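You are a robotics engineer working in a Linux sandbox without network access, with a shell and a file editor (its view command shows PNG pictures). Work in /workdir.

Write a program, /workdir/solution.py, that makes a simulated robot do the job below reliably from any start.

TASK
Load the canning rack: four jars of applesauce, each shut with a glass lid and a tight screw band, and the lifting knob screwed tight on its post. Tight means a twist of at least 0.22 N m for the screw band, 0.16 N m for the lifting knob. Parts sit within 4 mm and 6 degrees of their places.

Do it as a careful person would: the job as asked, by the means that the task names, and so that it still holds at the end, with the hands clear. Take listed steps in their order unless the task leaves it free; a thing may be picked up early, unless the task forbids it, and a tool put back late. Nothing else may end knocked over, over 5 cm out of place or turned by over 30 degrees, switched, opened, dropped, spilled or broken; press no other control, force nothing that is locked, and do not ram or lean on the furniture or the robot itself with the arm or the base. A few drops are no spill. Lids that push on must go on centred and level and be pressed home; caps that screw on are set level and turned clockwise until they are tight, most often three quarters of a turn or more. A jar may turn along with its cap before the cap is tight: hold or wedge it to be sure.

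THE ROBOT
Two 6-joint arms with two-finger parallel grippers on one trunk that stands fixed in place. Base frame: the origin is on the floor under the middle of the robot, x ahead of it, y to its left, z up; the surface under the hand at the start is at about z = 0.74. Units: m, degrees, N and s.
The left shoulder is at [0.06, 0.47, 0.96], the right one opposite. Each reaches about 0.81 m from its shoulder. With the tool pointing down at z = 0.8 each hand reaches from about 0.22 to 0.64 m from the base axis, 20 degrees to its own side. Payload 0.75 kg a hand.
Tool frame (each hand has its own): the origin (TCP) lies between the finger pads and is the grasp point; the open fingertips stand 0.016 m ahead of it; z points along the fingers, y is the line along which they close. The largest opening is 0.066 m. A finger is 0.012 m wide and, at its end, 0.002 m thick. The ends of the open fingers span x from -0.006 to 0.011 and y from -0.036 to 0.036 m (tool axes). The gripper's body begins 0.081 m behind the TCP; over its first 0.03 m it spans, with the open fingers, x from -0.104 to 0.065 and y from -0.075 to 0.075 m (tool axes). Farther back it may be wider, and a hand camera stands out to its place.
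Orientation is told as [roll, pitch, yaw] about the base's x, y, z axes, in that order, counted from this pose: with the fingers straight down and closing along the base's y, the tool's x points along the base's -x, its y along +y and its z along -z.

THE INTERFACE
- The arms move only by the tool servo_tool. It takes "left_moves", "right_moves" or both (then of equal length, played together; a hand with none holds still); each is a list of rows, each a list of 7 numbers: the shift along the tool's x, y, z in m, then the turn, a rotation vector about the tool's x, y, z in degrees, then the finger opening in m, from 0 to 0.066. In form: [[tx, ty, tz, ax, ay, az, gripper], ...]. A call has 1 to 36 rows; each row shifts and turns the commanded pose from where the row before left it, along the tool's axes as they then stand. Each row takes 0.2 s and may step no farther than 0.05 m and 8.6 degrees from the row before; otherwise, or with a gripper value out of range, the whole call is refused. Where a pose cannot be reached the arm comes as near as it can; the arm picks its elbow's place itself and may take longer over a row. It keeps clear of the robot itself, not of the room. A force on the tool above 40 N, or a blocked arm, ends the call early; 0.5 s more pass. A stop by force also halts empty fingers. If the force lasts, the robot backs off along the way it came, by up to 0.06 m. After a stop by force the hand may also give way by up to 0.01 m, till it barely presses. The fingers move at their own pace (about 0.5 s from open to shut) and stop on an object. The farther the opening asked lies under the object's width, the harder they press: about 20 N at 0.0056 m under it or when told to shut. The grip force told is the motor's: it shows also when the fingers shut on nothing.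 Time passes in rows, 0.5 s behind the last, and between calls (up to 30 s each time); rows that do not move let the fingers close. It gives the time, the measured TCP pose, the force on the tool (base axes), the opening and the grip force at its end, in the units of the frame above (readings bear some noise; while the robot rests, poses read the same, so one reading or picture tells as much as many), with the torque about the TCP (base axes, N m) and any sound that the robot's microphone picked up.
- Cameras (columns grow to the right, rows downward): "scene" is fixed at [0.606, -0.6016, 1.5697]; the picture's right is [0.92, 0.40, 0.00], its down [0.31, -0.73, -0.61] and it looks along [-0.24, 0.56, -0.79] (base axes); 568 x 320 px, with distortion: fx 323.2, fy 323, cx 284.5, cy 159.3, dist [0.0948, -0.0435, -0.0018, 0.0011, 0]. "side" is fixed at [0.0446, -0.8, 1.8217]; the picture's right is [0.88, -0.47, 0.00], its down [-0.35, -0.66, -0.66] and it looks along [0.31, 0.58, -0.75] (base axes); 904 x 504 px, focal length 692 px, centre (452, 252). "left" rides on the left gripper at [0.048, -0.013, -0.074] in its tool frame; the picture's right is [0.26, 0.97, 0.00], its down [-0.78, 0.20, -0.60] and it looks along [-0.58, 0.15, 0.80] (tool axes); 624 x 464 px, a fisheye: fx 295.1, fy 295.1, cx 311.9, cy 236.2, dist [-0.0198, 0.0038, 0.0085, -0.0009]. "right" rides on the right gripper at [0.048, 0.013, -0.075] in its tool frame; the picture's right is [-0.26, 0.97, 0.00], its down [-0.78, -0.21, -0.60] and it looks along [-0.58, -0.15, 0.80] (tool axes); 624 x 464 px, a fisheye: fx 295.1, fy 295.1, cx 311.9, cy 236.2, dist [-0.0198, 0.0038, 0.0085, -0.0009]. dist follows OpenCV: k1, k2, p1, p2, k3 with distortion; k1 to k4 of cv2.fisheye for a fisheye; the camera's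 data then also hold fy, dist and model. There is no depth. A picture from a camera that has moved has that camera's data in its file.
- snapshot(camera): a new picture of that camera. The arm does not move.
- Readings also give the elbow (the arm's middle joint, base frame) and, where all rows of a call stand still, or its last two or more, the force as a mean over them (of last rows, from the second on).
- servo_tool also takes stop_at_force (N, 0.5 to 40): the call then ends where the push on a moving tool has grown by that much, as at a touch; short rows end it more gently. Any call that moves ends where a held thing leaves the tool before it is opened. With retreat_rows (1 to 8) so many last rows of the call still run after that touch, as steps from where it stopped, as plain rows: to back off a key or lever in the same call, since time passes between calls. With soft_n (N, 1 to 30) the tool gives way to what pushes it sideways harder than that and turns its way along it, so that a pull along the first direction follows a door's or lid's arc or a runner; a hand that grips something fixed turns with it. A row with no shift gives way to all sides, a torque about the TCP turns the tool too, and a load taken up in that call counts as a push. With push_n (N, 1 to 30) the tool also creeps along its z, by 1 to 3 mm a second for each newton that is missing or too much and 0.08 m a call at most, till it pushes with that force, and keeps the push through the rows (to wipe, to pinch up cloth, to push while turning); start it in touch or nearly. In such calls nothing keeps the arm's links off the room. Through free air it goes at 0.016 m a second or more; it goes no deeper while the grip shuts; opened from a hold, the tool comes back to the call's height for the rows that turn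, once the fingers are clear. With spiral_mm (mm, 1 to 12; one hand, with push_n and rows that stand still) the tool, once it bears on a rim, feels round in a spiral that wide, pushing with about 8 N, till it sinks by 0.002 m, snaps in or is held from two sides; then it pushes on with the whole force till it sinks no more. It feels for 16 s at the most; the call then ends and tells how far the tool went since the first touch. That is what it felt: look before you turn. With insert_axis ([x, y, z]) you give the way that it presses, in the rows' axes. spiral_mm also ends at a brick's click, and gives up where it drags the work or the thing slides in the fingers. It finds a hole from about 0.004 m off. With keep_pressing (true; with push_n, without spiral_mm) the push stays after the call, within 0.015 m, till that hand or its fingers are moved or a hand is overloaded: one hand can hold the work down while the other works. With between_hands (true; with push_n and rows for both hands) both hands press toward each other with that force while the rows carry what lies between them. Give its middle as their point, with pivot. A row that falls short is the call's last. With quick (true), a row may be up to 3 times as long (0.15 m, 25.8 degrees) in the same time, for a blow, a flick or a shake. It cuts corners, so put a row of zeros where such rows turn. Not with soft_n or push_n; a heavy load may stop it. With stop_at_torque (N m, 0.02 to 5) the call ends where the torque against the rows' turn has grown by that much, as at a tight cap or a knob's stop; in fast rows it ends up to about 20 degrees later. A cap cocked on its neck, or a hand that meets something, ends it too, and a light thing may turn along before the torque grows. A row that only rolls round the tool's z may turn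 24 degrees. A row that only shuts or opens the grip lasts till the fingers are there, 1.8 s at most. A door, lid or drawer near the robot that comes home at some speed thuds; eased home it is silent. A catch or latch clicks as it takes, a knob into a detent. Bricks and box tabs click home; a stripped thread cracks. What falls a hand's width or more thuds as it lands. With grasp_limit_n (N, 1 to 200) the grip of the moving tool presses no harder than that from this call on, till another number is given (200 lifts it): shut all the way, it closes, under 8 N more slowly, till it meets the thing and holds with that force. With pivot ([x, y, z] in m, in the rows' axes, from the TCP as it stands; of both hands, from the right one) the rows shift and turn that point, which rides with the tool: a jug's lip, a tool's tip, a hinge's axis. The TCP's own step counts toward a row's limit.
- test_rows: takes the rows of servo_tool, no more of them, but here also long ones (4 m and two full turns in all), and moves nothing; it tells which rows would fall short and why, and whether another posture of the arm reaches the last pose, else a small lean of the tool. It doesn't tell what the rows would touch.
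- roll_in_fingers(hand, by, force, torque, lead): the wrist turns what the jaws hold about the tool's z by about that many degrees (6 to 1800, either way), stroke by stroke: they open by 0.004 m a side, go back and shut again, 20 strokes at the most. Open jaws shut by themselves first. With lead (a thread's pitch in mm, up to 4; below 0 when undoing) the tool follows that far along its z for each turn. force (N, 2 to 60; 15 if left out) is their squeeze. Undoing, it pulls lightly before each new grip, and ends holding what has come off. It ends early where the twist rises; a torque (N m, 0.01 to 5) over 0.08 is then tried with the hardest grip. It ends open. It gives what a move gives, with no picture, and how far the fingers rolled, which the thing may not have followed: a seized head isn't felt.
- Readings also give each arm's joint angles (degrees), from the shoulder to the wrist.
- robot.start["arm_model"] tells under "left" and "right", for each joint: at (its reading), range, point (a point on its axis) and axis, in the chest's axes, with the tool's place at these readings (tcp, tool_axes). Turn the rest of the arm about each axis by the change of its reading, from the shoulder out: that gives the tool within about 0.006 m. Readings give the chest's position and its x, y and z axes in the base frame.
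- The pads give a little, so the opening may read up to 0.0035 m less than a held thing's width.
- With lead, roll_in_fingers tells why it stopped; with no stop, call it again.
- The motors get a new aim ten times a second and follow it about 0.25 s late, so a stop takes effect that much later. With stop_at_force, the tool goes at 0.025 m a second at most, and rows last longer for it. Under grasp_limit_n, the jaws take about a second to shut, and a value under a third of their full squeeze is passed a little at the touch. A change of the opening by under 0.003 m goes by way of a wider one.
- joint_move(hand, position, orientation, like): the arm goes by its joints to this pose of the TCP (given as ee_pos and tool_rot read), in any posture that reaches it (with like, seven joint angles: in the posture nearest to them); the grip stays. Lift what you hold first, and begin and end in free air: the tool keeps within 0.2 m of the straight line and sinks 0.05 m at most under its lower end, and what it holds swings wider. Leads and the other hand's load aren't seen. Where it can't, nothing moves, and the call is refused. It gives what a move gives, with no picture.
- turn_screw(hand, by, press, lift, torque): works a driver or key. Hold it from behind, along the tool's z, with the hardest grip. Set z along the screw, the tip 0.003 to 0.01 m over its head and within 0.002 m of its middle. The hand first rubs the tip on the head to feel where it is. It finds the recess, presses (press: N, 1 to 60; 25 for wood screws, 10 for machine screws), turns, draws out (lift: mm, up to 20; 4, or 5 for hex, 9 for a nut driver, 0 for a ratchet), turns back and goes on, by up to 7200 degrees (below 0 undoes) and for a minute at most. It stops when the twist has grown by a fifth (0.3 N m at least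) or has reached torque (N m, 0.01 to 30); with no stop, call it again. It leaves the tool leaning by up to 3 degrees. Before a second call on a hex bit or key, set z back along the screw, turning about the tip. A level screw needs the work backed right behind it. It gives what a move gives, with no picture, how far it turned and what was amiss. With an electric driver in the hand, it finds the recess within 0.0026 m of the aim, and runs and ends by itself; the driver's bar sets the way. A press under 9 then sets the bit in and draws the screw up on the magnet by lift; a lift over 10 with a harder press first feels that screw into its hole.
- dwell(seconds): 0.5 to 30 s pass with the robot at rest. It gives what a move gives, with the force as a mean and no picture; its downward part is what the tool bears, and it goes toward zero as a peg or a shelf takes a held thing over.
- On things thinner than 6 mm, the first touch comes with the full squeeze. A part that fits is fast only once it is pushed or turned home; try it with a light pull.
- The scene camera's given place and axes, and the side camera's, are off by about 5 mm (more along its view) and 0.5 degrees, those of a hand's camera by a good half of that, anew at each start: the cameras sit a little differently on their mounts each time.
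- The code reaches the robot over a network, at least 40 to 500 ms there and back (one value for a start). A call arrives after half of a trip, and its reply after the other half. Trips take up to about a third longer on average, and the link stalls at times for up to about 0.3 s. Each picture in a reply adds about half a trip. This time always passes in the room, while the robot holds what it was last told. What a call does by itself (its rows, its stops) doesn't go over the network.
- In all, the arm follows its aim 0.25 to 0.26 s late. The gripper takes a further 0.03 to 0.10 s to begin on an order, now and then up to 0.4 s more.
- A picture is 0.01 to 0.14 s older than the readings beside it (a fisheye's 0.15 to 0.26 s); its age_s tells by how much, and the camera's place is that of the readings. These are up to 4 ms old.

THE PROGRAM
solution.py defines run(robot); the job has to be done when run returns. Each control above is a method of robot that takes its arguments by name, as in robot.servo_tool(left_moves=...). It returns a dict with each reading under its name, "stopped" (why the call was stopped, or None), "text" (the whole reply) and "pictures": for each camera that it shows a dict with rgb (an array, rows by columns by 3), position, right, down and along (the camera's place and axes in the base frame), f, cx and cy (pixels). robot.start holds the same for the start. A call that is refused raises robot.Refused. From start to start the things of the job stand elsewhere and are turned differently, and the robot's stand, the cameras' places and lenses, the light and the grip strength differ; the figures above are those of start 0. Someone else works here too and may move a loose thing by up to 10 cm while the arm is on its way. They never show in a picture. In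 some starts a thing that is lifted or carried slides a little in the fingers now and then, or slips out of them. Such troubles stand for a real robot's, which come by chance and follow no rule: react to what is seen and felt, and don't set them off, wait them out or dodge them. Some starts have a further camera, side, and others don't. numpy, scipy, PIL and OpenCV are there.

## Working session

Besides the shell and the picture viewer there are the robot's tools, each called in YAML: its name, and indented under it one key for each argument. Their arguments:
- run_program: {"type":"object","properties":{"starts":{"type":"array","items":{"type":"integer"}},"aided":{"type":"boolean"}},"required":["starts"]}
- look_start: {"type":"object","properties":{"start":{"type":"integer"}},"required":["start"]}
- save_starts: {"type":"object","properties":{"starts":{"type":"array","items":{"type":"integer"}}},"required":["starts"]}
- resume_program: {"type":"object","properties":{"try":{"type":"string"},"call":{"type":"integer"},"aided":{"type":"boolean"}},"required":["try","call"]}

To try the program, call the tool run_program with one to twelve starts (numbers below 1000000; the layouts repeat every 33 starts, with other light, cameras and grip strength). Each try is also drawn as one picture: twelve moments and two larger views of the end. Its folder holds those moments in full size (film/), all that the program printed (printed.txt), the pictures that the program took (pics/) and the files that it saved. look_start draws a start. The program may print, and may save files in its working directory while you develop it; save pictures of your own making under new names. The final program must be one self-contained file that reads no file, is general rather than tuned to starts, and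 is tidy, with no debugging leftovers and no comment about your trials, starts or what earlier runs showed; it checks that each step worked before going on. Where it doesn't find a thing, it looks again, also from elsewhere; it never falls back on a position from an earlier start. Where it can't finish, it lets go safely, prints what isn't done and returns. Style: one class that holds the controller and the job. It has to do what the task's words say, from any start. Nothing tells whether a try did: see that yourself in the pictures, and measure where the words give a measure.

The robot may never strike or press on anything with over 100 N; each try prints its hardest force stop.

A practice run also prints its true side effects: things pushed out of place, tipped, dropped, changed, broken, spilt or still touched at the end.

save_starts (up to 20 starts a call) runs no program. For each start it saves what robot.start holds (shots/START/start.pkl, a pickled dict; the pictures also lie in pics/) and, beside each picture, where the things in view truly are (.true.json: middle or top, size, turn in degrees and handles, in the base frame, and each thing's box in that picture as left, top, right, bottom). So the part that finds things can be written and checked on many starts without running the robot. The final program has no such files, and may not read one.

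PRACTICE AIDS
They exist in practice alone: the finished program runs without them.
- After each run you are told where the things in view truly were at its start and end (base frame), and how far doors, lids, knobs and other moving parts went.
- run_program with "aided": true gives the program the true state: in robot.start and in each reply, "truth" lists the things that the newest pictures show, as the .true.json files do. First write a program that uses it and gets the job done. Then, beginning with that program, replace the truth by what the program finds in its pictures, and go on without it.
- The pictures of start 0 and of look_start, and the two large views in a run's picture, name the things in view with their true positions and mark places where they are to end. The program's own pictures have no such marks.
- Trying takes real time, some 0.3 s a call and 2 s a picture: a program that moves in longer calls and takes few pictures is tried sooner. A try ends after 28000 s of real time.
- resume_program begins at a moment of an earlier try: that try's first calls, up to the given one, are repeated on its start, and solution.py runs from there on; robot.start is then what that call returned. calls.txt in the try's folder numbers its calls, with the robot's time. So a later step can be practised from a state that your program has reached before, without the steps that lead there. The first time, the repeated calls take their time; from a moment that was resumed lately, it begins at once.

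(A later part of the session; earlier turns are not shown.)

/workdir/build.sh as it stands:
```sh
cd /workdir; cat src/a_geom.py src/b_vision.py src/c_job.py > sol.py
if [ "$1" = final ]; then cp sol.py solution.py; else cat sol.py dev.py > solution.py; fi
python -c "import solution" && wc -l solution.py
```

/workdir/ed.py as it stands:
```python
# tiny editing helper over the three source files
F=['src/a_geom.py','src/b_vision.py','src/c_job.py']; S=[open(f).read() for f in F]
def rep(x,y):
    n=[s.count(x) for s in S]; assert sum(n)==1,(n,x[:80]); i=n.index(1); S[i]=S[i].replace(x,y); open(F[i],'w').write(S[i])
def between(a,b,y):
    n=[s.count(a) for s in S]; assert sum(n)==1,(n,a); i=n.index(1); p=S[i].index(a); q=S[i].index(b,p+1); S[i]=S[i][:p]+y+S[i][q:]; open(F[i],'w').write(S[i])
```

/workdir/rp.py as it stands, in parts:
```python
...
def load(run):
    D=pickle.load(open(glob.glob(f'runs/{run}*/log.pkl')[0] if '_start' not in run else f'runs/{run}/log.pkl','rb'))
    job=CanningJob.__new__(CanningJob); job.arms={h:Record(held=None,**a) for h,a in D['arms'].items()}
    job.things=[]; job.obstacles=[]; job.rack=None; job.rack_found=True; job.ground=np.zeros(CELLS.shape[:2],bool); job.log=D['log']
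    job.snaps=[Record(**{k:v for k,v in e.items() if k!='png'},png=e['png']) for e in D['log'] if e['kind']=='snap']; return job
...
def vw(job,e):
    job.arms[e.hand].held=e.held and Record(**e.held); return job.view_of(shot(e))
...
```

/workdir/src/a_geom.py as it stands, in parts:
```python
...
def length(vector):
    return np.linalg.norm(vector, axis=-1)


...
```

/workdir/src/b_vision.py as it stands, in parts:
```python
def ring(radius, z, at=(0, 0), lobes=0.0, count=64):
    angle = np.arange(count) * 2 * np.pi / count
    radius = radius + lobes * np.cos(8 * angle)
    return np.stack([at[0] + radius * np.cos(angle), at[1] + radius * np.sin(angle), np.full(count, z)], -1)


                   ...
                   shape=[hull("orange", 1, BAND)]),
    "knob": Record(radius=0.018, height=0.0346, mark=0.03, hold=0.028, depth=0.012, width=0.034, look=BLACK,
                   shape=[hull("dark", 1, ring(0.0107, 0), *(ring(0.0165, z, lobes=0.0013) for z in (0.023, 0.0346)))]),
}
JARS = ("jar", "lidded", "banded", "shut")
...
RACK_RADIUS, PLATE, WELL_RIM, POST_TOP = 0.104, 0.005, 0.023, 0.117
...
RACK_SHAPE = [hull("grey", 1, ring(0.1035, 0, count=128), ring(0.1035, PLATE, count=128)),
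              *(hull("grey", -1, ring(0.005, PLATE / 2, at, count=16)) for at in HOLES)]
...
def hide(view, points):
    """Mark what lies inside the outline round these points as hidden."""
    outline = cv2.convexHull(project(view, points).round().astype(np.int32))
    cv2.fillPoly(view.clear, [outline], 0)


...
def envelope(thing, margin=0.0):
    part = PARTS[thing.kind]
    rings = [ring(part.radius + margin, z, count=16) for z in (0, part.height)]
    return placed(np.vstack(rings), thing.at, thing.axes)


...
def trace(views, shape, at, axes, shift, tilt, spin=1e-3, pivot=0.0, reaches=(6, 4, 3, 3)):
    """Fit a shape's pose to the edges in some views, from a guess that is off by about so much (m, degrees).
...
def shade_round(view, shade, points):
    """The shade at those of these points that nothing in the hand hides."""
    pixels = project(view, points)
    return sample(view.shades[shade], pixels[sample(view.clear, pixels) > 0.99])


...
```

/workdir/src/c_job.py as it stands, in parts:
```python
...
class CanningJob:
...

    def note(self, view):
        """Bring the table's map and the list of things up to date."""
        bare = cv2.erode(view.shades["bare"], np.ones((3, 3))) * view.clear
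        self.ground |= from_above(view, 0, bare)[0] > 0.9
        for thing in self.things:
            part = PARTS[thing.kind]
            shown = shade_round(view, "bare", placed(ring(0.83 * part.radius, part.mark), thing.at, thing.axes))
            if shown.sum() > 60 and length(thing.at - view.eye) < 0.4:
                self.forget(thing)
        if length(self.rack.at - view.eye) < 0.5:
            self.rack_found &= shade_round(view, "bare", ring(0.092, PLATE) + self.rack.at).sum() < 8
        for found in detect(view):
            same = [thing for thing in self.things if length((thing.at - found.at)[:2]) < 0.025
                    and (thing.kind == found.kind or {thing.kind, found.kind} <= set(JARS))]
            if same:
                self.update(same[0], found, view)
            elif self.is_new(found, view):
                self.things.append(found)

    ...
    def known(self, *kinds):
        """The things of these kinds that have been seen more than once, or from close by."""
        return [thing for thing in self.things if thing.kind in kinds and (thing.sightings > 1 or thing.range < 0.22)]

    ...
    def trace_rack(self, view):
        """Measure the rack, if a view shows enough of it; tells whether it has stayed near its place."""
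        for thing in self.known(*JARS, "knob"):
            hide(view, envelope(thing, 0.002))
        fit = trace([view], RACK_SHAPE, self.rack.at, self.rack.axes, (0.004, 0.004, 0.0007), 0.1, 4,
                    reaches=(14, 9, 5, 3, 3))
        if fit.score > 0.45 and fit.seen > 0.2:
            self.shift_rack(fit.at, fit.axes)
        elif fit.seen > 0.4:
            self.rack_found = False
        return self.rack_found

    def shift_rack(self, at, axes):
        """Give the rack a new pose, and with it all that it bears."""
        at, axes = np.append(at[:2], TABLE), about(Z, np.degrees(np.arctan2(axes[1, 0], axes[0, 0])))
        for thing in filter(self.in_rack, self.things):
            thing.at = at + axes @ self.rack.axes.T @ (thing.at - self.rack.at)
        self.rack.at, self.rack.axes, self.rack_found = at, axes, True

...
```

View /workdir/v/m.png

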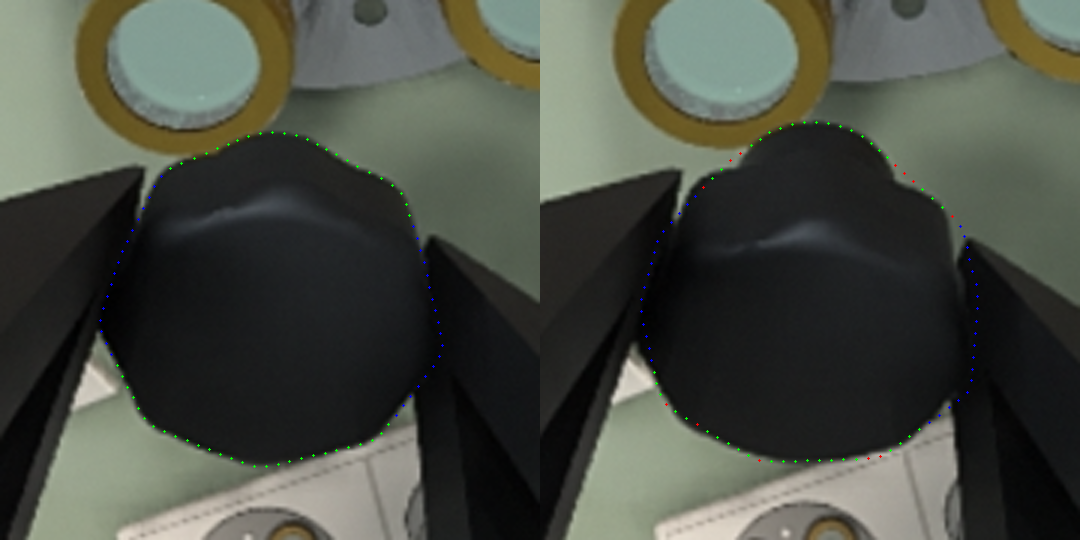

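```bash
cd /workdir && cat > e.py <<'EOF'
from ed import *
rep("ring(0.0107, 0), *(ring(0.0165, z, lobes=0.0013) for z in (0.023, 0.0346))","ring(0.0106, 0.0023), *(ring(0.0166, z, lobes=0.0013) for z in (0.0225, 0.0337))")
rep("radius=0.018, height=0.0346,","radius=0.018, height=0.034,")
rep('''            self.rack_found &= shade_round(view, "bare", ring(0.092, PLATE) + self.rack.at).sum() < 8
''','''            self.rack_found &= shade_round(self.less_jars(view), "bare", ring(0.092, PLATE) + self.rack.at).sum() < 14
''')
rep('''    def note(self, view):''','''    def less_jars(self, view):
        """A view in which the jars and the knob count as hidden too."""
        view = Record(**{**vars(view), "clear": view.clear.copy()})
        for thing in self.known(*JARS, "knob"):
            if (envelope(thing) - view.eye).dot(view.axes[:, 2]).min() > 0:
                hide(view, envelope(thing, 0.002))
        return view

    def note(self, view):''')
between('''        for thing in self.known(*JARS, "knob"):
            hide(view, envelope(thing, 0.002))
        fit = trace([view], RACK_SHAPE''','''        return self.rack_found''','''        fit = trace([self.less_jars(view)], RACK_SHAPE, self.rack.at, self.rack.axes, (0.004, 0.004, 0.0007), 0.1, 4,
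                    reaches=(14, 9, 5, 3, 3))
        if fit.score > 0.47 and fit.seen > 0.2:
            self.shift_rack(fit.at, fit.axes)
        elif fit.score < 0.3 and fit.seen > 0.4:
            self.rack_found = False
''')
EOF
python e.py; sh build.sh; python - <<'EOF'
from rp import *
for run in ('028_start0','028_start17','028_start23'):
    job=load(run); o=[]; s=[]
    for e in job.snaps[16:]:
        v=vw(job,e); job.things=[Record(kind=k,at=a,axes=x,sightings=3,range=.1) for k,a,x in e.things]; v=job.less_jars(v)
        if length(e.rack[0]-v.eye)<.5: o.append(int(shade_round(v,'bare',ring(.092,PLATE)+e.rack[0]).sum()))
        f=trace([v],RACK_SHAPE,*e.rack,(.004,.004,.0007),.1,4,reaches=(14,9,5,3,3))
        if f.seen>.4 and length(e.rack[0]-v.eye)<.3: s.append(round(f.score,2))
    print(run,len(o),sorted(o)[-8:],sorted(s)[:8],len(s))
EOF
```

```text
1599 solution.py
028_start0 20 [3, 4, 4, 4, 5, 5, 7, 8] [np.float64(0.44), np.float64(0.78), np.float64(0.84)] 3
028_start17 47 [6, 7, 7, 7, 7, 7, 9, 10] [np.float64(0.16), np.float64(0.2), np.float64(0.2), np.float64(0.21), np.float64(0.42), np.float64(0.54), np.float64(0.55), np.float64(0.57)] 12
028_start23 94 [4, 4, 4, 5, 6, 6, 6, 8] [np.float64(0.33), np.float64(0.41), np.float64(0.44), np.float64(0.48), np.float64(0.49), np.float64(0.57), np.float64(0.59), np.float64(0.67)] 33
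```

run_program:
  starts: [33,41,42,48,50,52,38,73]
  aided: true

```text
start 33: the program ran to its end; ended at 1059 s after 464 calls; force stops 3, the hardest at 42 N; side effects: none; picture: runs/029_start33/film.png
truly, at the start (base frame, m): canning rack middle [0.555, -0.006, 0.798], turned -89.0 degrees; preserving jar middle [0.496, 0.163, 0.774], turned 93.0 degrees; glass lid middle [0.356, -0.13, 0.754], turned 86.0 degrees; preserving jar middle [0.48, 0.255, 0.774], turned -150.0 degrees; glass lid middle [0.36, -0.336, 0.746], turned 152.0 degrees; preserving jar middle [0.593, 0.188, 0.774], turned -144.0 degrees; glass lid middle [0.531, -0.169, 0.754], turned -123.0 degrees; preserving jar middle [0.369, 0.178, 0.774], turned -113.0 degrees; glass lid middle [0.625, -0.167, 0.754], turned 90.0 degrees; screw band middle [0.323, -0.257, 0.75], turned -94.0 degrees; screw band middle [0.44, -0.27, 0.75], turned 87.0 degrees; screw band middle [0.529, -0.271, 0.75], turned -31.0 degrees; screw band middle [0.616, -0.289, 0.75], turned -93.0 degrees; lifting knob middle [0.367, -0.039, 0.757], turned 3.0 degrees; motor unit middle [0.558, -0.38, 0.8], turned -90.0 degrees; gear head middle [0.448, -0.385, 0.766], turned -90.0 degrees
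truly, at the end (base frame, m): canning rack middle [0.556, -0.006, 0.798], turned -88.0 degrees; preserving jar middle [0.329, 0.009, 0.774], turned 73.0 degrees; glass lid middle [0.605, -0.052, 0.814], turned 120.0 degrees; preserving jar middle [0.604, -0.052, 0.779], turned -177.0 degrees; glass lid middle [0.36, -0.336, 0.746], turned 152.0 degrees; preserving jar middle [0.593, 0.188, 0.774], turned -144.0 degrees; glass lid middle [0.603, 0.042, 0.814], turned -98.0 degrees; preserving jar middle [0.603, 0.042, 0.779], turned -136.0 degrees; glass lid middle [0.625, -0.167, 0.754], turned 90.0 degrees; screw band middle [0.603, 0.042, 0.815], turned -9.0 degrees; screw band middle [0.604, -0.052, 0.813], turned 32.0 degrees; screw band middle [0.529, -0.271, 0.75], turned -31.0 degrees; screw band middle [0.616, -0.289, 0.75], turned -93.0 degrees; lifting knob middle [0.367, -0.039, 0.757], turned 3.0 degrees; mashing paddle middle [0.405, -0.468, 0.757], turned 110.0 degrees; gear head middle [0.448, -0.385, 0.766], turned -90.0 degrees
Not done: 2 jars are not shut and loaded; the knob is not tight (stopped in row 6 (right hand): the force on the tool passed its limit at 40 N (the readings are from after the stop); the commanded pose is now the measured one)
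END ['2 jars are not shut and loaded', 'the knob is not tight'] calls 464 pics 86 t 1059.3

start 41: the program ran to its end; ended at 839 s after 423 calls; force stops 96, the hardest at 53 N; side effects: can jar is still touched; can lid is still touched; picture: runs/029_start41/film.png
truly, at the start (base frame, m): canning rack middle [0.479, 0.051, 0.798], turned -86.0 degrees; preserving jar middle [0.298, 0.071, 0.774], turned -61.0 degrees; glass lid middle [0.413, -0.16, 0.752], turned -16.0 degrees; preserving jar middle [0.319, 0.278, 0.774], turned -16.0 degrees; glass lid middle [0.32, -0.024, 0.746], turned -83.0 degrees; preserving jar middle [0.519, 0.249, 0.774], turned -160.0 degrees; glass lid middle [0.327, -0.157, 0.753], turned -80.0 degrees; preserving jar middle [0.405, 0.299, 0.774], turned -111.0 degrees; glass lid middle [0.531, -0.107, 0.754], turned -100.0 degrees; screw band middle [0.284, -0.245, 0.75], turned -135.0 degrees; screw band middle [0.38, -0.243, 0.75], turned 89.0 degrees; screw band middle [0.457, -0.259, 0.75], turned -177.0 degrees; screw band middle [0.65, -0.292, 0.75], turned -164.0 degrees; lifting knob middle [0.427, 0.215, 0.757], turned 24.0 degrees; gear head middle [0.398, -0.335, 0.766], turned -90.0 degrees; motor unit middle [0.508, -0.33, 0.8], turned -90.0 degrees
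truly, at the end (base frame, m): canning rack middle [0.479, 0.051, 0.798], turned -86.0 degrees; preserving jar middle [0.336, -0.057, 0.775], turned -48.0 degrees; glass lid middle [0.417, -0.173, 0.752], turned -14.0 degrees; preserving jar middle [0.319, 0.278, 0.774], turned -16.0 degrees; glass lid middle [0.335, -0.059, 0.811], turned -90.0 degrees; preserving jar middle [0.519, 0.249, 0.774], turned -160.0 degrees; glass lid middle [0.332, -0.179, 0.752], turned -77.0 degrees; preserving jar middle [0.405, 0.299, 0.774], turned -111.0 degrees; glass lid middle [0.532, -0.112, 0.754], turned -96.0 degrees; screw band middle [0.284, -0.245, 0.75], turned -135.0 degrees; screw band middle [0.38, -0.243, 0.75], turned 89.0 degrees; screw band middle [0.457, -0.259, 0.75], turned -177.0 degrees; screw band middle [0.65, -0.292, 0.75], turned -164.0 degrees; lifting knob middle [0.427, 0.215, 0.757], turned 24.0 degrees; lid board middle [0.46, -0.127, 0.744], turned 94.0 degrees; mashing paddle middle [0.355, -0.418, 0.757], turned 110.0 degrees
Not done: 4 jars are not shut and loaded; the knob is not tight (stopped in row 6 (left hand): the force on the tool passed its limit at 47 N (the readings are from after the stop); the commanded pose is now the measured one)
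END ['4 jars are not shut and loaded', 'the knob is not tight'] calls 423 pics 125 t 839.3

start 42: the program ran to its end; ended at 2018 s after 740 calls; force stops 0; side effects: none; picture: runs/029_start42/film.png
truly, at the start (base frame, m): canning rack middle [0.508, 0.006, 0.798], turned -89.0 degrees; preserving jar middle [0.494, 0.188, 0.774], turned -92.0 degrees; glass lid middle [0.334, -0.19, 0.752], turned 19.0 degrees; preserving jar middle [0.343, 0.316, 0.774], turned -111.0 degrees; glass lid middle [0.32, -0.085, 0.746], turned 92.0 degrees; preserving jar middle [0.338, 0.008, 0.774], turned -52.0 degrees; glass lid middle [0.729, -0.297, 0.746], turned 155.0 degrees; preserving jar middle [0.588, 0.193, 0.774], turned -119.0 degrees; glass lid middle [0.646, -0.176, 0.753], turned -44.0 degrees; screw band middle [0.319, -0.314, 0.75], turned -161.0 degrees; screw band middle [0.413, -0.291, 0.75], turned -4.0 degrees; screw band middle [0.531, -0.287, 0.75], turned 86.0 degrees; screw band middle [0.615, -0.26, 0.75], turned -2.0 degrees; lifting knob middle [0.413, 0.188, 0.757], turned -64.0 degrees; gear head middle [0.448, -0.385, 0.766], turned -90.0 degrees; motor unit middle [0.558, -0.38, 0.8], turned -90.0 degrees
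truly, at the end (base frame, m): canning rack middle [0.452, 0.071, 0.798], turned -94.0 degrees; preserving jar middle [0.501, 0.115, 0.779], turned -113.0 degrees; glass lid middle [0.502, 0.115, 0.814], turned 58.0 degrees; preserving jar middle [0.403, 0.028, 0.779], turned -125.0 degrees; glass lid middle [0.496, 0.022, 0.814], turned 134.0 degrees; preserving jar middle [0.496, 0.021, 0.779], turned -27.0 degrees; glass lid middle [0.404, 0.028, 0.814], turned -144.0 degrees; preserving jar middle [0.408, 0.122, 0.779], turned -128.0 degrees; glass lid middle [0.408, 0.122, 0.814], turned -47.0 degrees; screw band middle [0.496, 0.021, 0.813], turned 149.0 degrees; screw band middle [0.501, 0.115, 0.813], turned -100.0 degrees; screw band middle [0.408, 0.122, 0.813], turned 73.0 degrees; screw band middle [0.403, 0.028, 0.813], turned -49.0 degrees; lifting knob middle [0.452, 0.071, 0.862], turned -64.0 degrees; mashing paddle middle [0.405, -0.468, 0.757], turned 110.0 degrees; gear head middle [0.448, -0.385, 0.766], turned -90.0 degrees
END [] calls 740 pics 118 t 2018.1

start 48: the program ran to its end; ended at 1478 s after 670 calls; force stops 1, the hardest at 40 N; side effects: none; picture: runs/029_start48/film.png
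truly, at the start (base frame, m): canning rack middle [0.516, 0.09, 0.798], turned -91.0 degrees; preserving jar middle [0.529, 0.283, 0.774], turned 104.0 degrees; glass lid middle [0.352, 0.02, 0.746], turned 152.0 degrees; preserving jar middle [0.355, 0.317, 0.774], turned 68.0 degrees; glass lid middle [0.659, -0.084, 0.753], turned 72.0 degrees; preserving jar middle [0.341, 0.209, 0.774], turned -131.0 degrees; glass lid middle [0.538, -0.12, 0.752], turned -38.0 degrees; preserving jar middle [0.642, 0.303, 0.774], turned -143.0 degrees; glass lid middle [0.704, -0.17, 0.746], turned -154.0 degrees; screw band middle [0.334, -0.26, 0.75], turned 80.0 degrees; screw band middle [0.427, -0.156, 0.75], turned -91.0 degrees; screw band middle [0.569, -0.203, 0.75], turned -1.0 degrees; screw band middle [0.729, -0.274, 0.75], turned 154.0 degrees; lifting knob middle [0.357, 0.108, 0.757], turned 154.0 degrees; gear head middle [0.448, -0.285, 0.766], turned -90.0 degrees; motor unit middle [0.558, -0.28, 0.8], turned -90.0 degrees
truly, at the end (base frame, m): canning rack middle [0.516, 0.09, 0.798], turned -91.0 degrees; preserving jar middle [0.469, 0.043, 0.779], turned 89.0 degrees; glass lid middle [0.562, 0.043, 0.814], turned -171.0 degrees; preserving jar middle [0.563, 0.135, 0.779], turned -141.0 degrees; glass lid middle [0.663, -0.081, 0.752], turned 71.0 degrees; preserving jar middle [0.562, 0.042, 0.779], turned -100.0 degrees; glass lid middle [0.564, 0.134, 0.814], turned 106.0 degrees; preserving jar middle [0.339, -0.014, 0.774], turned -177.0 degrees; glass lid middle [0.469, 0.043, 0.814], turned -92.0 degrees; screw band middle [0.563, 0.135, 0.813], turned 27.0 degrees; screw band middle [0.562, 0.042, 0.813], turned -164.0 degrees; screw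 band middle [0.469, 0.043, 0.813], turned 26.0 degrees; screw band middle [0.729, -0.274, 0.75], turned 154.0 degrees; lifting knob middle [0.356, 0.11, 0.757], turned 153.0 degrees; drive rod middle [0.373, -0.575, 0.787], turned 90.0 degrees; mashing paddle middle [0.405, -0.368, 0.757], turned 110.0 degrees
Not done: 1 jars are not shut and loaded; the knob is not tight (no hand can take a lid to its place)
END ['1 jars are not shut and loaded', 'the knob is not tight'] calls 670 pics 146 t 1478.0

start 50: the program ran to its end; ended at 2348 s after 887 calls; force stops 0; side effects: none; picture: runs/029_start50/film.png
truly, at the start (base frame, m): canning rack middle [0.495, -0.049, 0.798], turned -89.0 degrees; preserving jar middle [0.439, 0.205, 0.774], turned -149.0 degrees; glass lid middle [0.409, -0.308, 0.746], turned 154.0 degrees; preserving jar middle [0.321, 0.19, 0.774], turned 121.0 degrees; glass lid middle [0.292, -0.169, 0.753], turned -45.0 degrees; preserving jar middle [0.536, 0.121, 0.774], turned -127.0 degrees; glass lid middle [0.404, -0.206, 0.754], turned -172.0 degrees; preserving jar middle [0.618, 0.213, 0.774], turned 115.0 degrees; glass lid middle [0.556, -0.206, 0.754], turned 91.0 degrees; screw band middle [0.282, -0.362, 0.75], turned 79.0 degrees; screw band middle [0.307, 0.034, 0.75], turned -130.0 degrees; screw band middle [0.527, -0.337, 0.75], turned -120.0 degrees; screw band middle [0.624, -0.305, 0.75], turned 37.0 degrees; lifting knob middle [0.43, 0.119, 0.757], turned -172.0 degrees; motor unit middle [0.508, -0.43, 0.8], turned -90.0 degrees; gear head middle [0.398, -0.435, 0.766], turned -90.0 degrees
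truly, at the end (base frame, m): canning rack middle [0.445, -0.067, 0.798], turned -93.0 degrees; preserving jar middle [0.397, -0.111, 0.779], turned 148.0 degrees; glass lid middle [0.398, -0.111, 0.814], turned 94.0 degrees; preserving jar middle [0.494, -0.022, 0.779], turned 82.0 degrees; glass lid middle [0.401, -0.018, 0.814], turned -38.0 degrees; preserving jar middle [0.401, -0.018, 0.779], turned -151.0 degrees; glass lid middle [0.493, -0.023, 0.814], turned -157.0 degrees; preserving jar middle [0.489, -0.114, 0.779], turned 90.0 degrees; glass lid middle [0.49, -0.115, 0.814], turned 166.0 degrees; screw band middle [0.401, -0.018, 0.813], turned 31.0 degrees; screw band middle [0.494, -0.022, 0.813], turned 123.0 degrees; screw band middle [0.397, -0.111, 0.813], turned -133.0 degrees; screw band middle [0.489, -0.114, 0.813], turned -5.0 degrees; lifting knob middle [0.445, -0.067, 0.862], turned 148.0 degrees; gear head middle [0.398, -0.435, 0.766], turned -90.0 degrees; mashing paddle middle [0.355, -0.518, 0.757], turned 110.0 degrees
END [] calls 887 pics 148 t 2347.4

start 52: the program ran to its end; ended at 346 s after 244 calls; force stops 0; side effects: can jar is still touched; picture: runs/029_start52/film.png
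truly, at the start (base frame, m): canning rack middle [0.486, 0.048, 0.798], turned -88.0 degrees; preserving jar middle [0.324, 0.279, 0.774], turned 164.0 degrees; glass lid middle [0.612, -0.151, 0.753], turned 133.0 degrees; preserving jar middle [0.325, 0.153, 0.774], turned 115.0 degrees; glass lid middle [0.421, -0.133, 0.754], turned -93.0 degrees; preserving jar middle [0.594, 0.252, 0.774], turned -6.0 degrees; glass lid middle [0.338, -0.124, 0.754], turned -170.0 degrees; preserving jar middle [0.487, 0.268, 0.774], turned 53.0 degrees; glass lid middle [0.313, 0.025, 0.746], turned 16.0 degrees; screw band middle [0.301, -0.296, 0.75], turned 90.0 degrees; screw band middle [0.328, -0.213, 0.75], turned 92.0 degrees; screw band middle [0.454, -0.216, 0.75], turned 71.0 degrees; screw band middle [0.681, -0.254, 0.75], turned -52.0 degrees; lifting knob middle [0.583, 0.328, 0.757], turned -95.0 degrees; motor unit middle [0.508, -0.33, 0.8], turned -90.0 degrees; gear head middle [0.398, -0.335, 0.766], turned -90.0 degrees
truly, at the end (base frame, m): canning rack middle [0.486, 0.048, 0.798], turned -88.0 degrees; preserving jar middle [0.324, 0.279, 0.774], turned 164.0 degrees; glass lid middle [0.612, -0.151, 0.753], turned 133.0 degrees; preserving jar middle [0.317, -0.064, 0.808], turned 101.0 degrees; glass lid middle [0.421, -0.133, 0.754], turned -93.0 degrees; preserving jar middle [0.594, 0.252, 0.774], turned -6.0 degrees; glass lid middle [0.338, -0.124, 0.754], turned -170.0 degrees; preserving jar middle [0.487, 0.268, 0.774], turned 53.0 degrees; glass lid middle [0.307, 0.013, 0.746], turned 4.0 degrees; screw band middle [0.301, -0.296, 0.75], turned 90.0 degrees; screw band middle [0.328, -0.213, 0.75], turned 92.0 degrees; screw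 band middle [0.454, -0.216, 0.75], turned 71.0 degrees; screw band middle [0.681, -0.254, 0.75], turned -52.0 degrees; lifting knob middle [0.583, 0.328, 0.757], turned -95.0 degrees; lid board middle [0.458, -0.117, 0.744], turned 90.0 degrees; mashing paddle middle [0.355, -0.418, 0.757], turned 110.0 degrees
Not done: 4 jars are not shut and loaded; the knob is not tight (the jar has slipped)
END ['4 jars are not shut and loaded', 'the knob is not tight'] calls 244 pics 117 t 346.0

start 38: the program ran to its end; ended at 1688 s after 740 calls; force stops 0; side effects: none; picture: runs/029_start38/film.png
truly, at the start (base frame, m): canning rack middle [0.475, 0.066, 0.798], turned -89.0 degrees; preserving jar middle [0.29, 0.061, 0.774], turned 56.0 degrees; glass lid middle [0.296, -0.072, 0.748], turned -146.0 degrees; preserving jar middle [0.314, 0.232, 0.774], turned -9.0 degrees; glass lid middle [0.3, -0.209, 0.746], turned -81.0 degrees; preserving jar middle [0.48, 0.248, 0.774], turned 120.0 degrees; glass lid middle [0.412, -0.113, 0.754], turned 176.0 degrees; preserving jar middle [0.585, 0.313, 0.774], turned -167.0 degrees; glass lid middle [0.587, -0.145, 0.754], turned 34.0 degrees; screw band middle [0.32, -0.322, 0.75], turned 38.0 degrees; screw band middle [0.386, -0.229, 0.75], turned -91.0 degrees; screw band middle [0.489, -0.212, 0.75], turned 106.0 degrees; screw band middle [0.674, -0.249, 0.75], turned -129.0 degrees; lifting knob middle [0.317, 0.141, 0.757], turned -28.0 degrees; lid board middle [0.46, -0.12, 0.744], turned 90.0 degrees; gear head middle [0.398, -0.335, 0.766], turned -90.0 degrees
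truly, at the end (base frame, m): canning rack middle [0.462, 0.083, 0.798], turned -92.0 degrees; preserving jar middle [0.506, 0.033, 0.779], turned 80.0 degrees; glass lid middle [0.512, 0.128, 0.814], turned -74.0 degrees; preserving jar middle [0.413, 0.037, 0.779], turned -59.0 degrees; glass lid middle [0.413, 0.036, 0.814], turned -84.0 degrees; preserving jar middle [0.511, 0.127, 0.779], turned 158.0 degrees; glass lid middle [0.506, 0.033, 0.814], turned -129.0 degrees; preserving jar middle [0.416, 0.132, 0.779], turned 156.0 degrees; glass lid middle [0.416, 0.133, 0.814], turned 82.0 degrees; screw band middle [0.511, 0.127, 0.813], turned 166.0 degrees; screw band middle [0.413, 0.037, 0.813], turned 113.0 degrees; screw band middle [0.506, 0.033, 0.813], turned 128.0 degrees; screw band middle [0.416, 0.132, 0.813], turned -78.0 degrees; lifting knob middle [0.462, 0.083, 0.862], turned -7.0 degrees; mashing paddle middle [0.356, -0.418, 0.757], turned 110.0 degrees; gear head middle [0.398, -0.335, 0.766], turned -90.0 degrees
END [] calls 739 pics 121 t 1688.2

start 73: the program ran to its end; ended at 666 s after 293 calls; force stops 0; side effects: none; picture: runs/029_start73/film.png
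truly, at the start (base frame, m): canning rack middle [0.606, -0.051, 0.798], turned -89.0 degrees; preserving jar middle [0.578, 0.127, 0.774], turned 82.0 degrees; glass lid middle [0.371, -0.284, 0.746], turned -122.0 degrees; preserving jar middle [0.455, 0.204, 0.774], turned 66.0 degrees; glass lid middle [0.604, -0.23, 0.754], turned 160.0 degrees; preserving jar middle [0.706, 0.206, 0.774], turned -59.0 degrees; glass lid middle [0.423, -0.049, 0.746], turned 145.0 degrees; preserving jar middle [0.59, 0.212, 0.774], turned -108.0 degrees; glass lid middle [0.713, -0.238, 0.753], turned -166.0 degrees; screw band middle [0.386, -0.426, 0.75], turned 162.0 degrees; screw band middle [0.489, -0.336, 0.75], turned -38.0 degrees; screw band middle [0.581, -0.334, 0.75], turned 76.0 degrees; screw band middle [0.685, -0.346, 0.75], turned 35.0 degrees; lifting knob middle [0.454, 0.105, 0.757], turned -96.0 degrees; lid board middle [0.558, -0.217, 0.744], turned 90.0 degrees
truly, at the end (base frame, m): canning rack middle [0.606, -0.051, 0.798], turned -89.0 degrees; preserving jar middle [0.465, -0.11, 0.774], turned 121.0 degrees; glass lid middle [0.371, -0.284, 0.746], turned -122.0 degrees; preserving jar middle [0.376, -0.016, 0.774], turned 26.0 degrees; glass lid middle [0.465, -0.11, 0.809], turned -137.0 degrees; preserving jar middle [0.706, 0.206, 0.774], turned -59.0 degrees; glass lid middle [0.371, -0.137, 0.747], turned 67.0 degrees; preserving jar middle [0.59, 0.212, 0.774], turned -108.0 degrees; glass lid middle [0.713, -0.238, 0.753], turned -166.0 degrees; screw band middle [0.386, -0.426, 0.75], turned 162.0 degrees; screw band middle [0.465, -0.11, 0.808], turned -92.0 degrees; screw band middle [0.581, -0.334, 0.75], turned 76.0 degrees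; screw band middle [0.685, -0.346, 0.75], turned 35.0 degrees; lifting knob middle [0.454, 0.105, 0.757], turned -96.0 degrees; gear head middle [0.498, -0.435, 0.766], turned -90.0 degrees; mashing paddle middle [0.455, -0.518, 0.757], turned 110.0 degrees
Not done: 4 jars are not shut and loaded; the knob is not tight (a pose is out of reach)
END ['4 jars are not shut and loaded', 'the knob is not tight'] calls 292 pics 54 t 666.2
```

```bash
cd /workdir; for s in 33 42 48 50 38 73; do echo == $s; grep "TROUBLE\|STOP stopped.*force\|TEXT" runs/029_start$s/ev.txt | cut -c1-170; done; for s in 41 52; do echo == $s; grep "TROUBLE\|TEXT" runs/029_start$s/ev.txt | head -5| cut -c1-170; done; grep -h "gauged\|catches" runs/029*/ev.txt | cut -c12-120
```

```text
== 33
 208   486  TROUBLE the shut sits askew in the fingers
 209   491   STOP stopped in row 19 (left hand): the force on the tool passed its limit at 40 N (the readings are from after the
 209   491   TROUBLE stopped in row 19 (left hand): the force on the tool passed its limit at 40 N (the readings are from after the stop); the commanded pose is now the m
 249   582  TROUBLE the jar is not where it was
 440  1014   STOP stopped in row 6 (right hand): the force on the tool passed its limit at 42 N (the readings are from after the
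 440  1014  TROUBLE stopped in row 6 (right hand): the force on the tool passed its limit at 42 N (the readings are from after the stop); the commanded pose is now the me
 459  1050   STOP stopped in row 6 (right hand): the force on the tool passed its limit at 40 N (the readings are from after the
 459  1050  TROUBLE stopped in row 6 (right hand): the force on the tool passed its limit at 40 N (the readings are from after the stop); the commanded pose is now the me
== 42
 396  1077  TROUBLE the jar has not come up with its band
== 48
 245   538  TROUBLE the lidded is not where it was
 252   553   STOP stopped in row 8 (right hand): the force on the tool passed its limit at 40 N (the readings are from after the
 252   553   TROUBLE stopped in row 8 (right hand): the force on the tool passed its limit at 40 N (the readings are from after the stop); the commanded pose is now the m
 428   960  TROUBLE the jar is not where it was
 628  1388  TROUBLE no hand can take a lid to its place
 665  1463  TROUBLE no hand can take a lid to its place
== 50
  88   235  TROUBLE the fingers do not get down beside the lid
 449  1176  TROUBLE the jar is not where it was
== 38
 340   781    TEXT left hand out of reach, approached as far as the arm can: row 6 (row 6: joint 5 at its end (1 is at the shoulder); short by 0.019 m and 8.0 degrees)
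 340   781   TROUBLE a pose is out of reach
== 73
  43   104  TROUBLE the jar is not where it was
 188   424  TROUBLE stopped in row 13 (left hand): the held thing left the tool; the commanded pose is now the measured one
 227   511  TROUBLE the place is taken
 281   639    TEXT left hand out of reach, approached as far as the arm can: row 12 (row 12: joint 5 at its end (1 is at the shoulder); short by 0.01 m and 3.0 degrees)
 281   639   TROUBLE a pose is out of reach
== 41
  84   190  TROUBLE the jar is not where it was
  88   199   TROUBLE stopped in row 8 (left hand): the force on the tool passed its limit at 53 N (the readings are from after the stop); the commanded pose is now the me
  92   208   TROUBLE stopped in row 9 (left hand): the force on the tool passed its limit at 40 N (the readings are from after the stop); the commanded pose is now the me
  96   216   TROUBLE stopped in row 8 (left hand): the force on the tool passed its limit at 40 N (the readings are from after the stop); the commanded pose is now the me
 100   224   TROUBLE stopped in row 9 (left hand): the force on the tool passed its limit at 42 N (the readings are from after the stop); the commanded pose is now the me
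== 52
  48   112  TROUBLE the jar has slipped
  50   114   TROUBLE the jar has slipped
  52   116   TROUBLE the jar has slipped
  54   119   TROUBLE the jar has slipped
  56   121   TROUBLE the jar has slipped
  gauged lid[ 0.529 -0.17   0.749] lean0.0 err[-2.1 -1.1  1.2] tilt0
  gauged lid[ 0.358 -0.336  0.739] lean9.6 err[-2.5 -1.4 -0.9] tilt0
  gauged lid[ 0.357 -0.132  0.752] lean25.0 err[-1.1 -0.1  3.8] tilt27
  gauged lid[ 0.358 -0.336  0.739] lean8.8 err[-2.4 -1.4 -1. ] tilt0
  gauged lid[ 0.412 -0.113  0.747] lean0.0 err[-0.2  0.4 -0.7] tilt0
  gauged lid[ 0.296 -0.073  0.739] lean4.2 err[ 0.1 -0.5 -2.1] tilt5
  gauged lid[ 0.3   -0.209  0.739] lean0.0 err[-0.1 -0.4 -0.8] tilt0
  gauged lid[ 0.59  -0.144  0.746] lean0.0 err[ 0.7 -0.1 -1.2] tilt0
  catches True [(0.8822, -1.8), (0.8892, -13.1), (0.8824, 3.9)]
  gauged lid[ 0.317 -0.023  0.741] lean0.0 err[-2.8  1.3  1.5] tilt0
  gauged lid[ 0.319 -0.087  0.739] lean0.0 err[-1.2 -2.3 -0.7] tilt0
  gauged lid[ 0.335 -0.192  0.744] lean9.5 err[-0.3 -1.4 -2. ] tilt21
  gauged lid[ 0.726 -0.298  0.741] lean0.0 err[-3.  -1.2  1.1] tilt0
  gauged lid[ 0.64  -0.177  0.747] lean25.3 err[-3.1 -1.5 -0.2] tilt24
  catches True [(0.8845, 0.8), (0.8873, -17.5), (0.8847, 3.5)]
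  gauged lid[0.35  0.02  0.738] lean7.2 err[-1.1 -0.1 -1.1] tilt0
  gauged lid[ 0.536 -0.116  0.742] lean23.7 err[-1.5  1.  -4.1] tilt18
  gauged lid[ 0.702 -0.171  0.74 ] lean0.0 err[-2.4 -1.   0.2] tilt0
  gauged lid[ 0.402 -0.206  0.745] lean9.6 err[-1.4 -1.2 -2.1] tilt0
  gauged lid[ 0.29  -0.174  0.747] lean24.7 err[-1.7 -2.   0.4] tilt24
  gauged lid[ 0.405 -0.206  0.748] lean0.0 err[-2.1 -1.   0.2] tilt0
  gauged lid[ 0.407 -0.308  0.737] lean9.4 err[-1.6 -0.8 -2.5] tilt0
  gauged lid[ 0.557 -0.205  0.746] lean0.0 err[-1.8 -0.9 -1.9] tilt0
  gauged lid[0.343 0.037 0.738] lean8.9 err[-1.9  0.5 -1.3] tilt0
  catches True [(0.8868, 7.0), (0.89, -17.8), (0.8874, 3.3)]
  gauged lid[ 0.369 -0.284  0.739] lean9.7 err[-0.9 -0.8 -0.7] tilt0
  gauged lid[ 0.604 -0.231  0.748] lean0.0 err[-0.1 -0.6  0.8] tilt0
```

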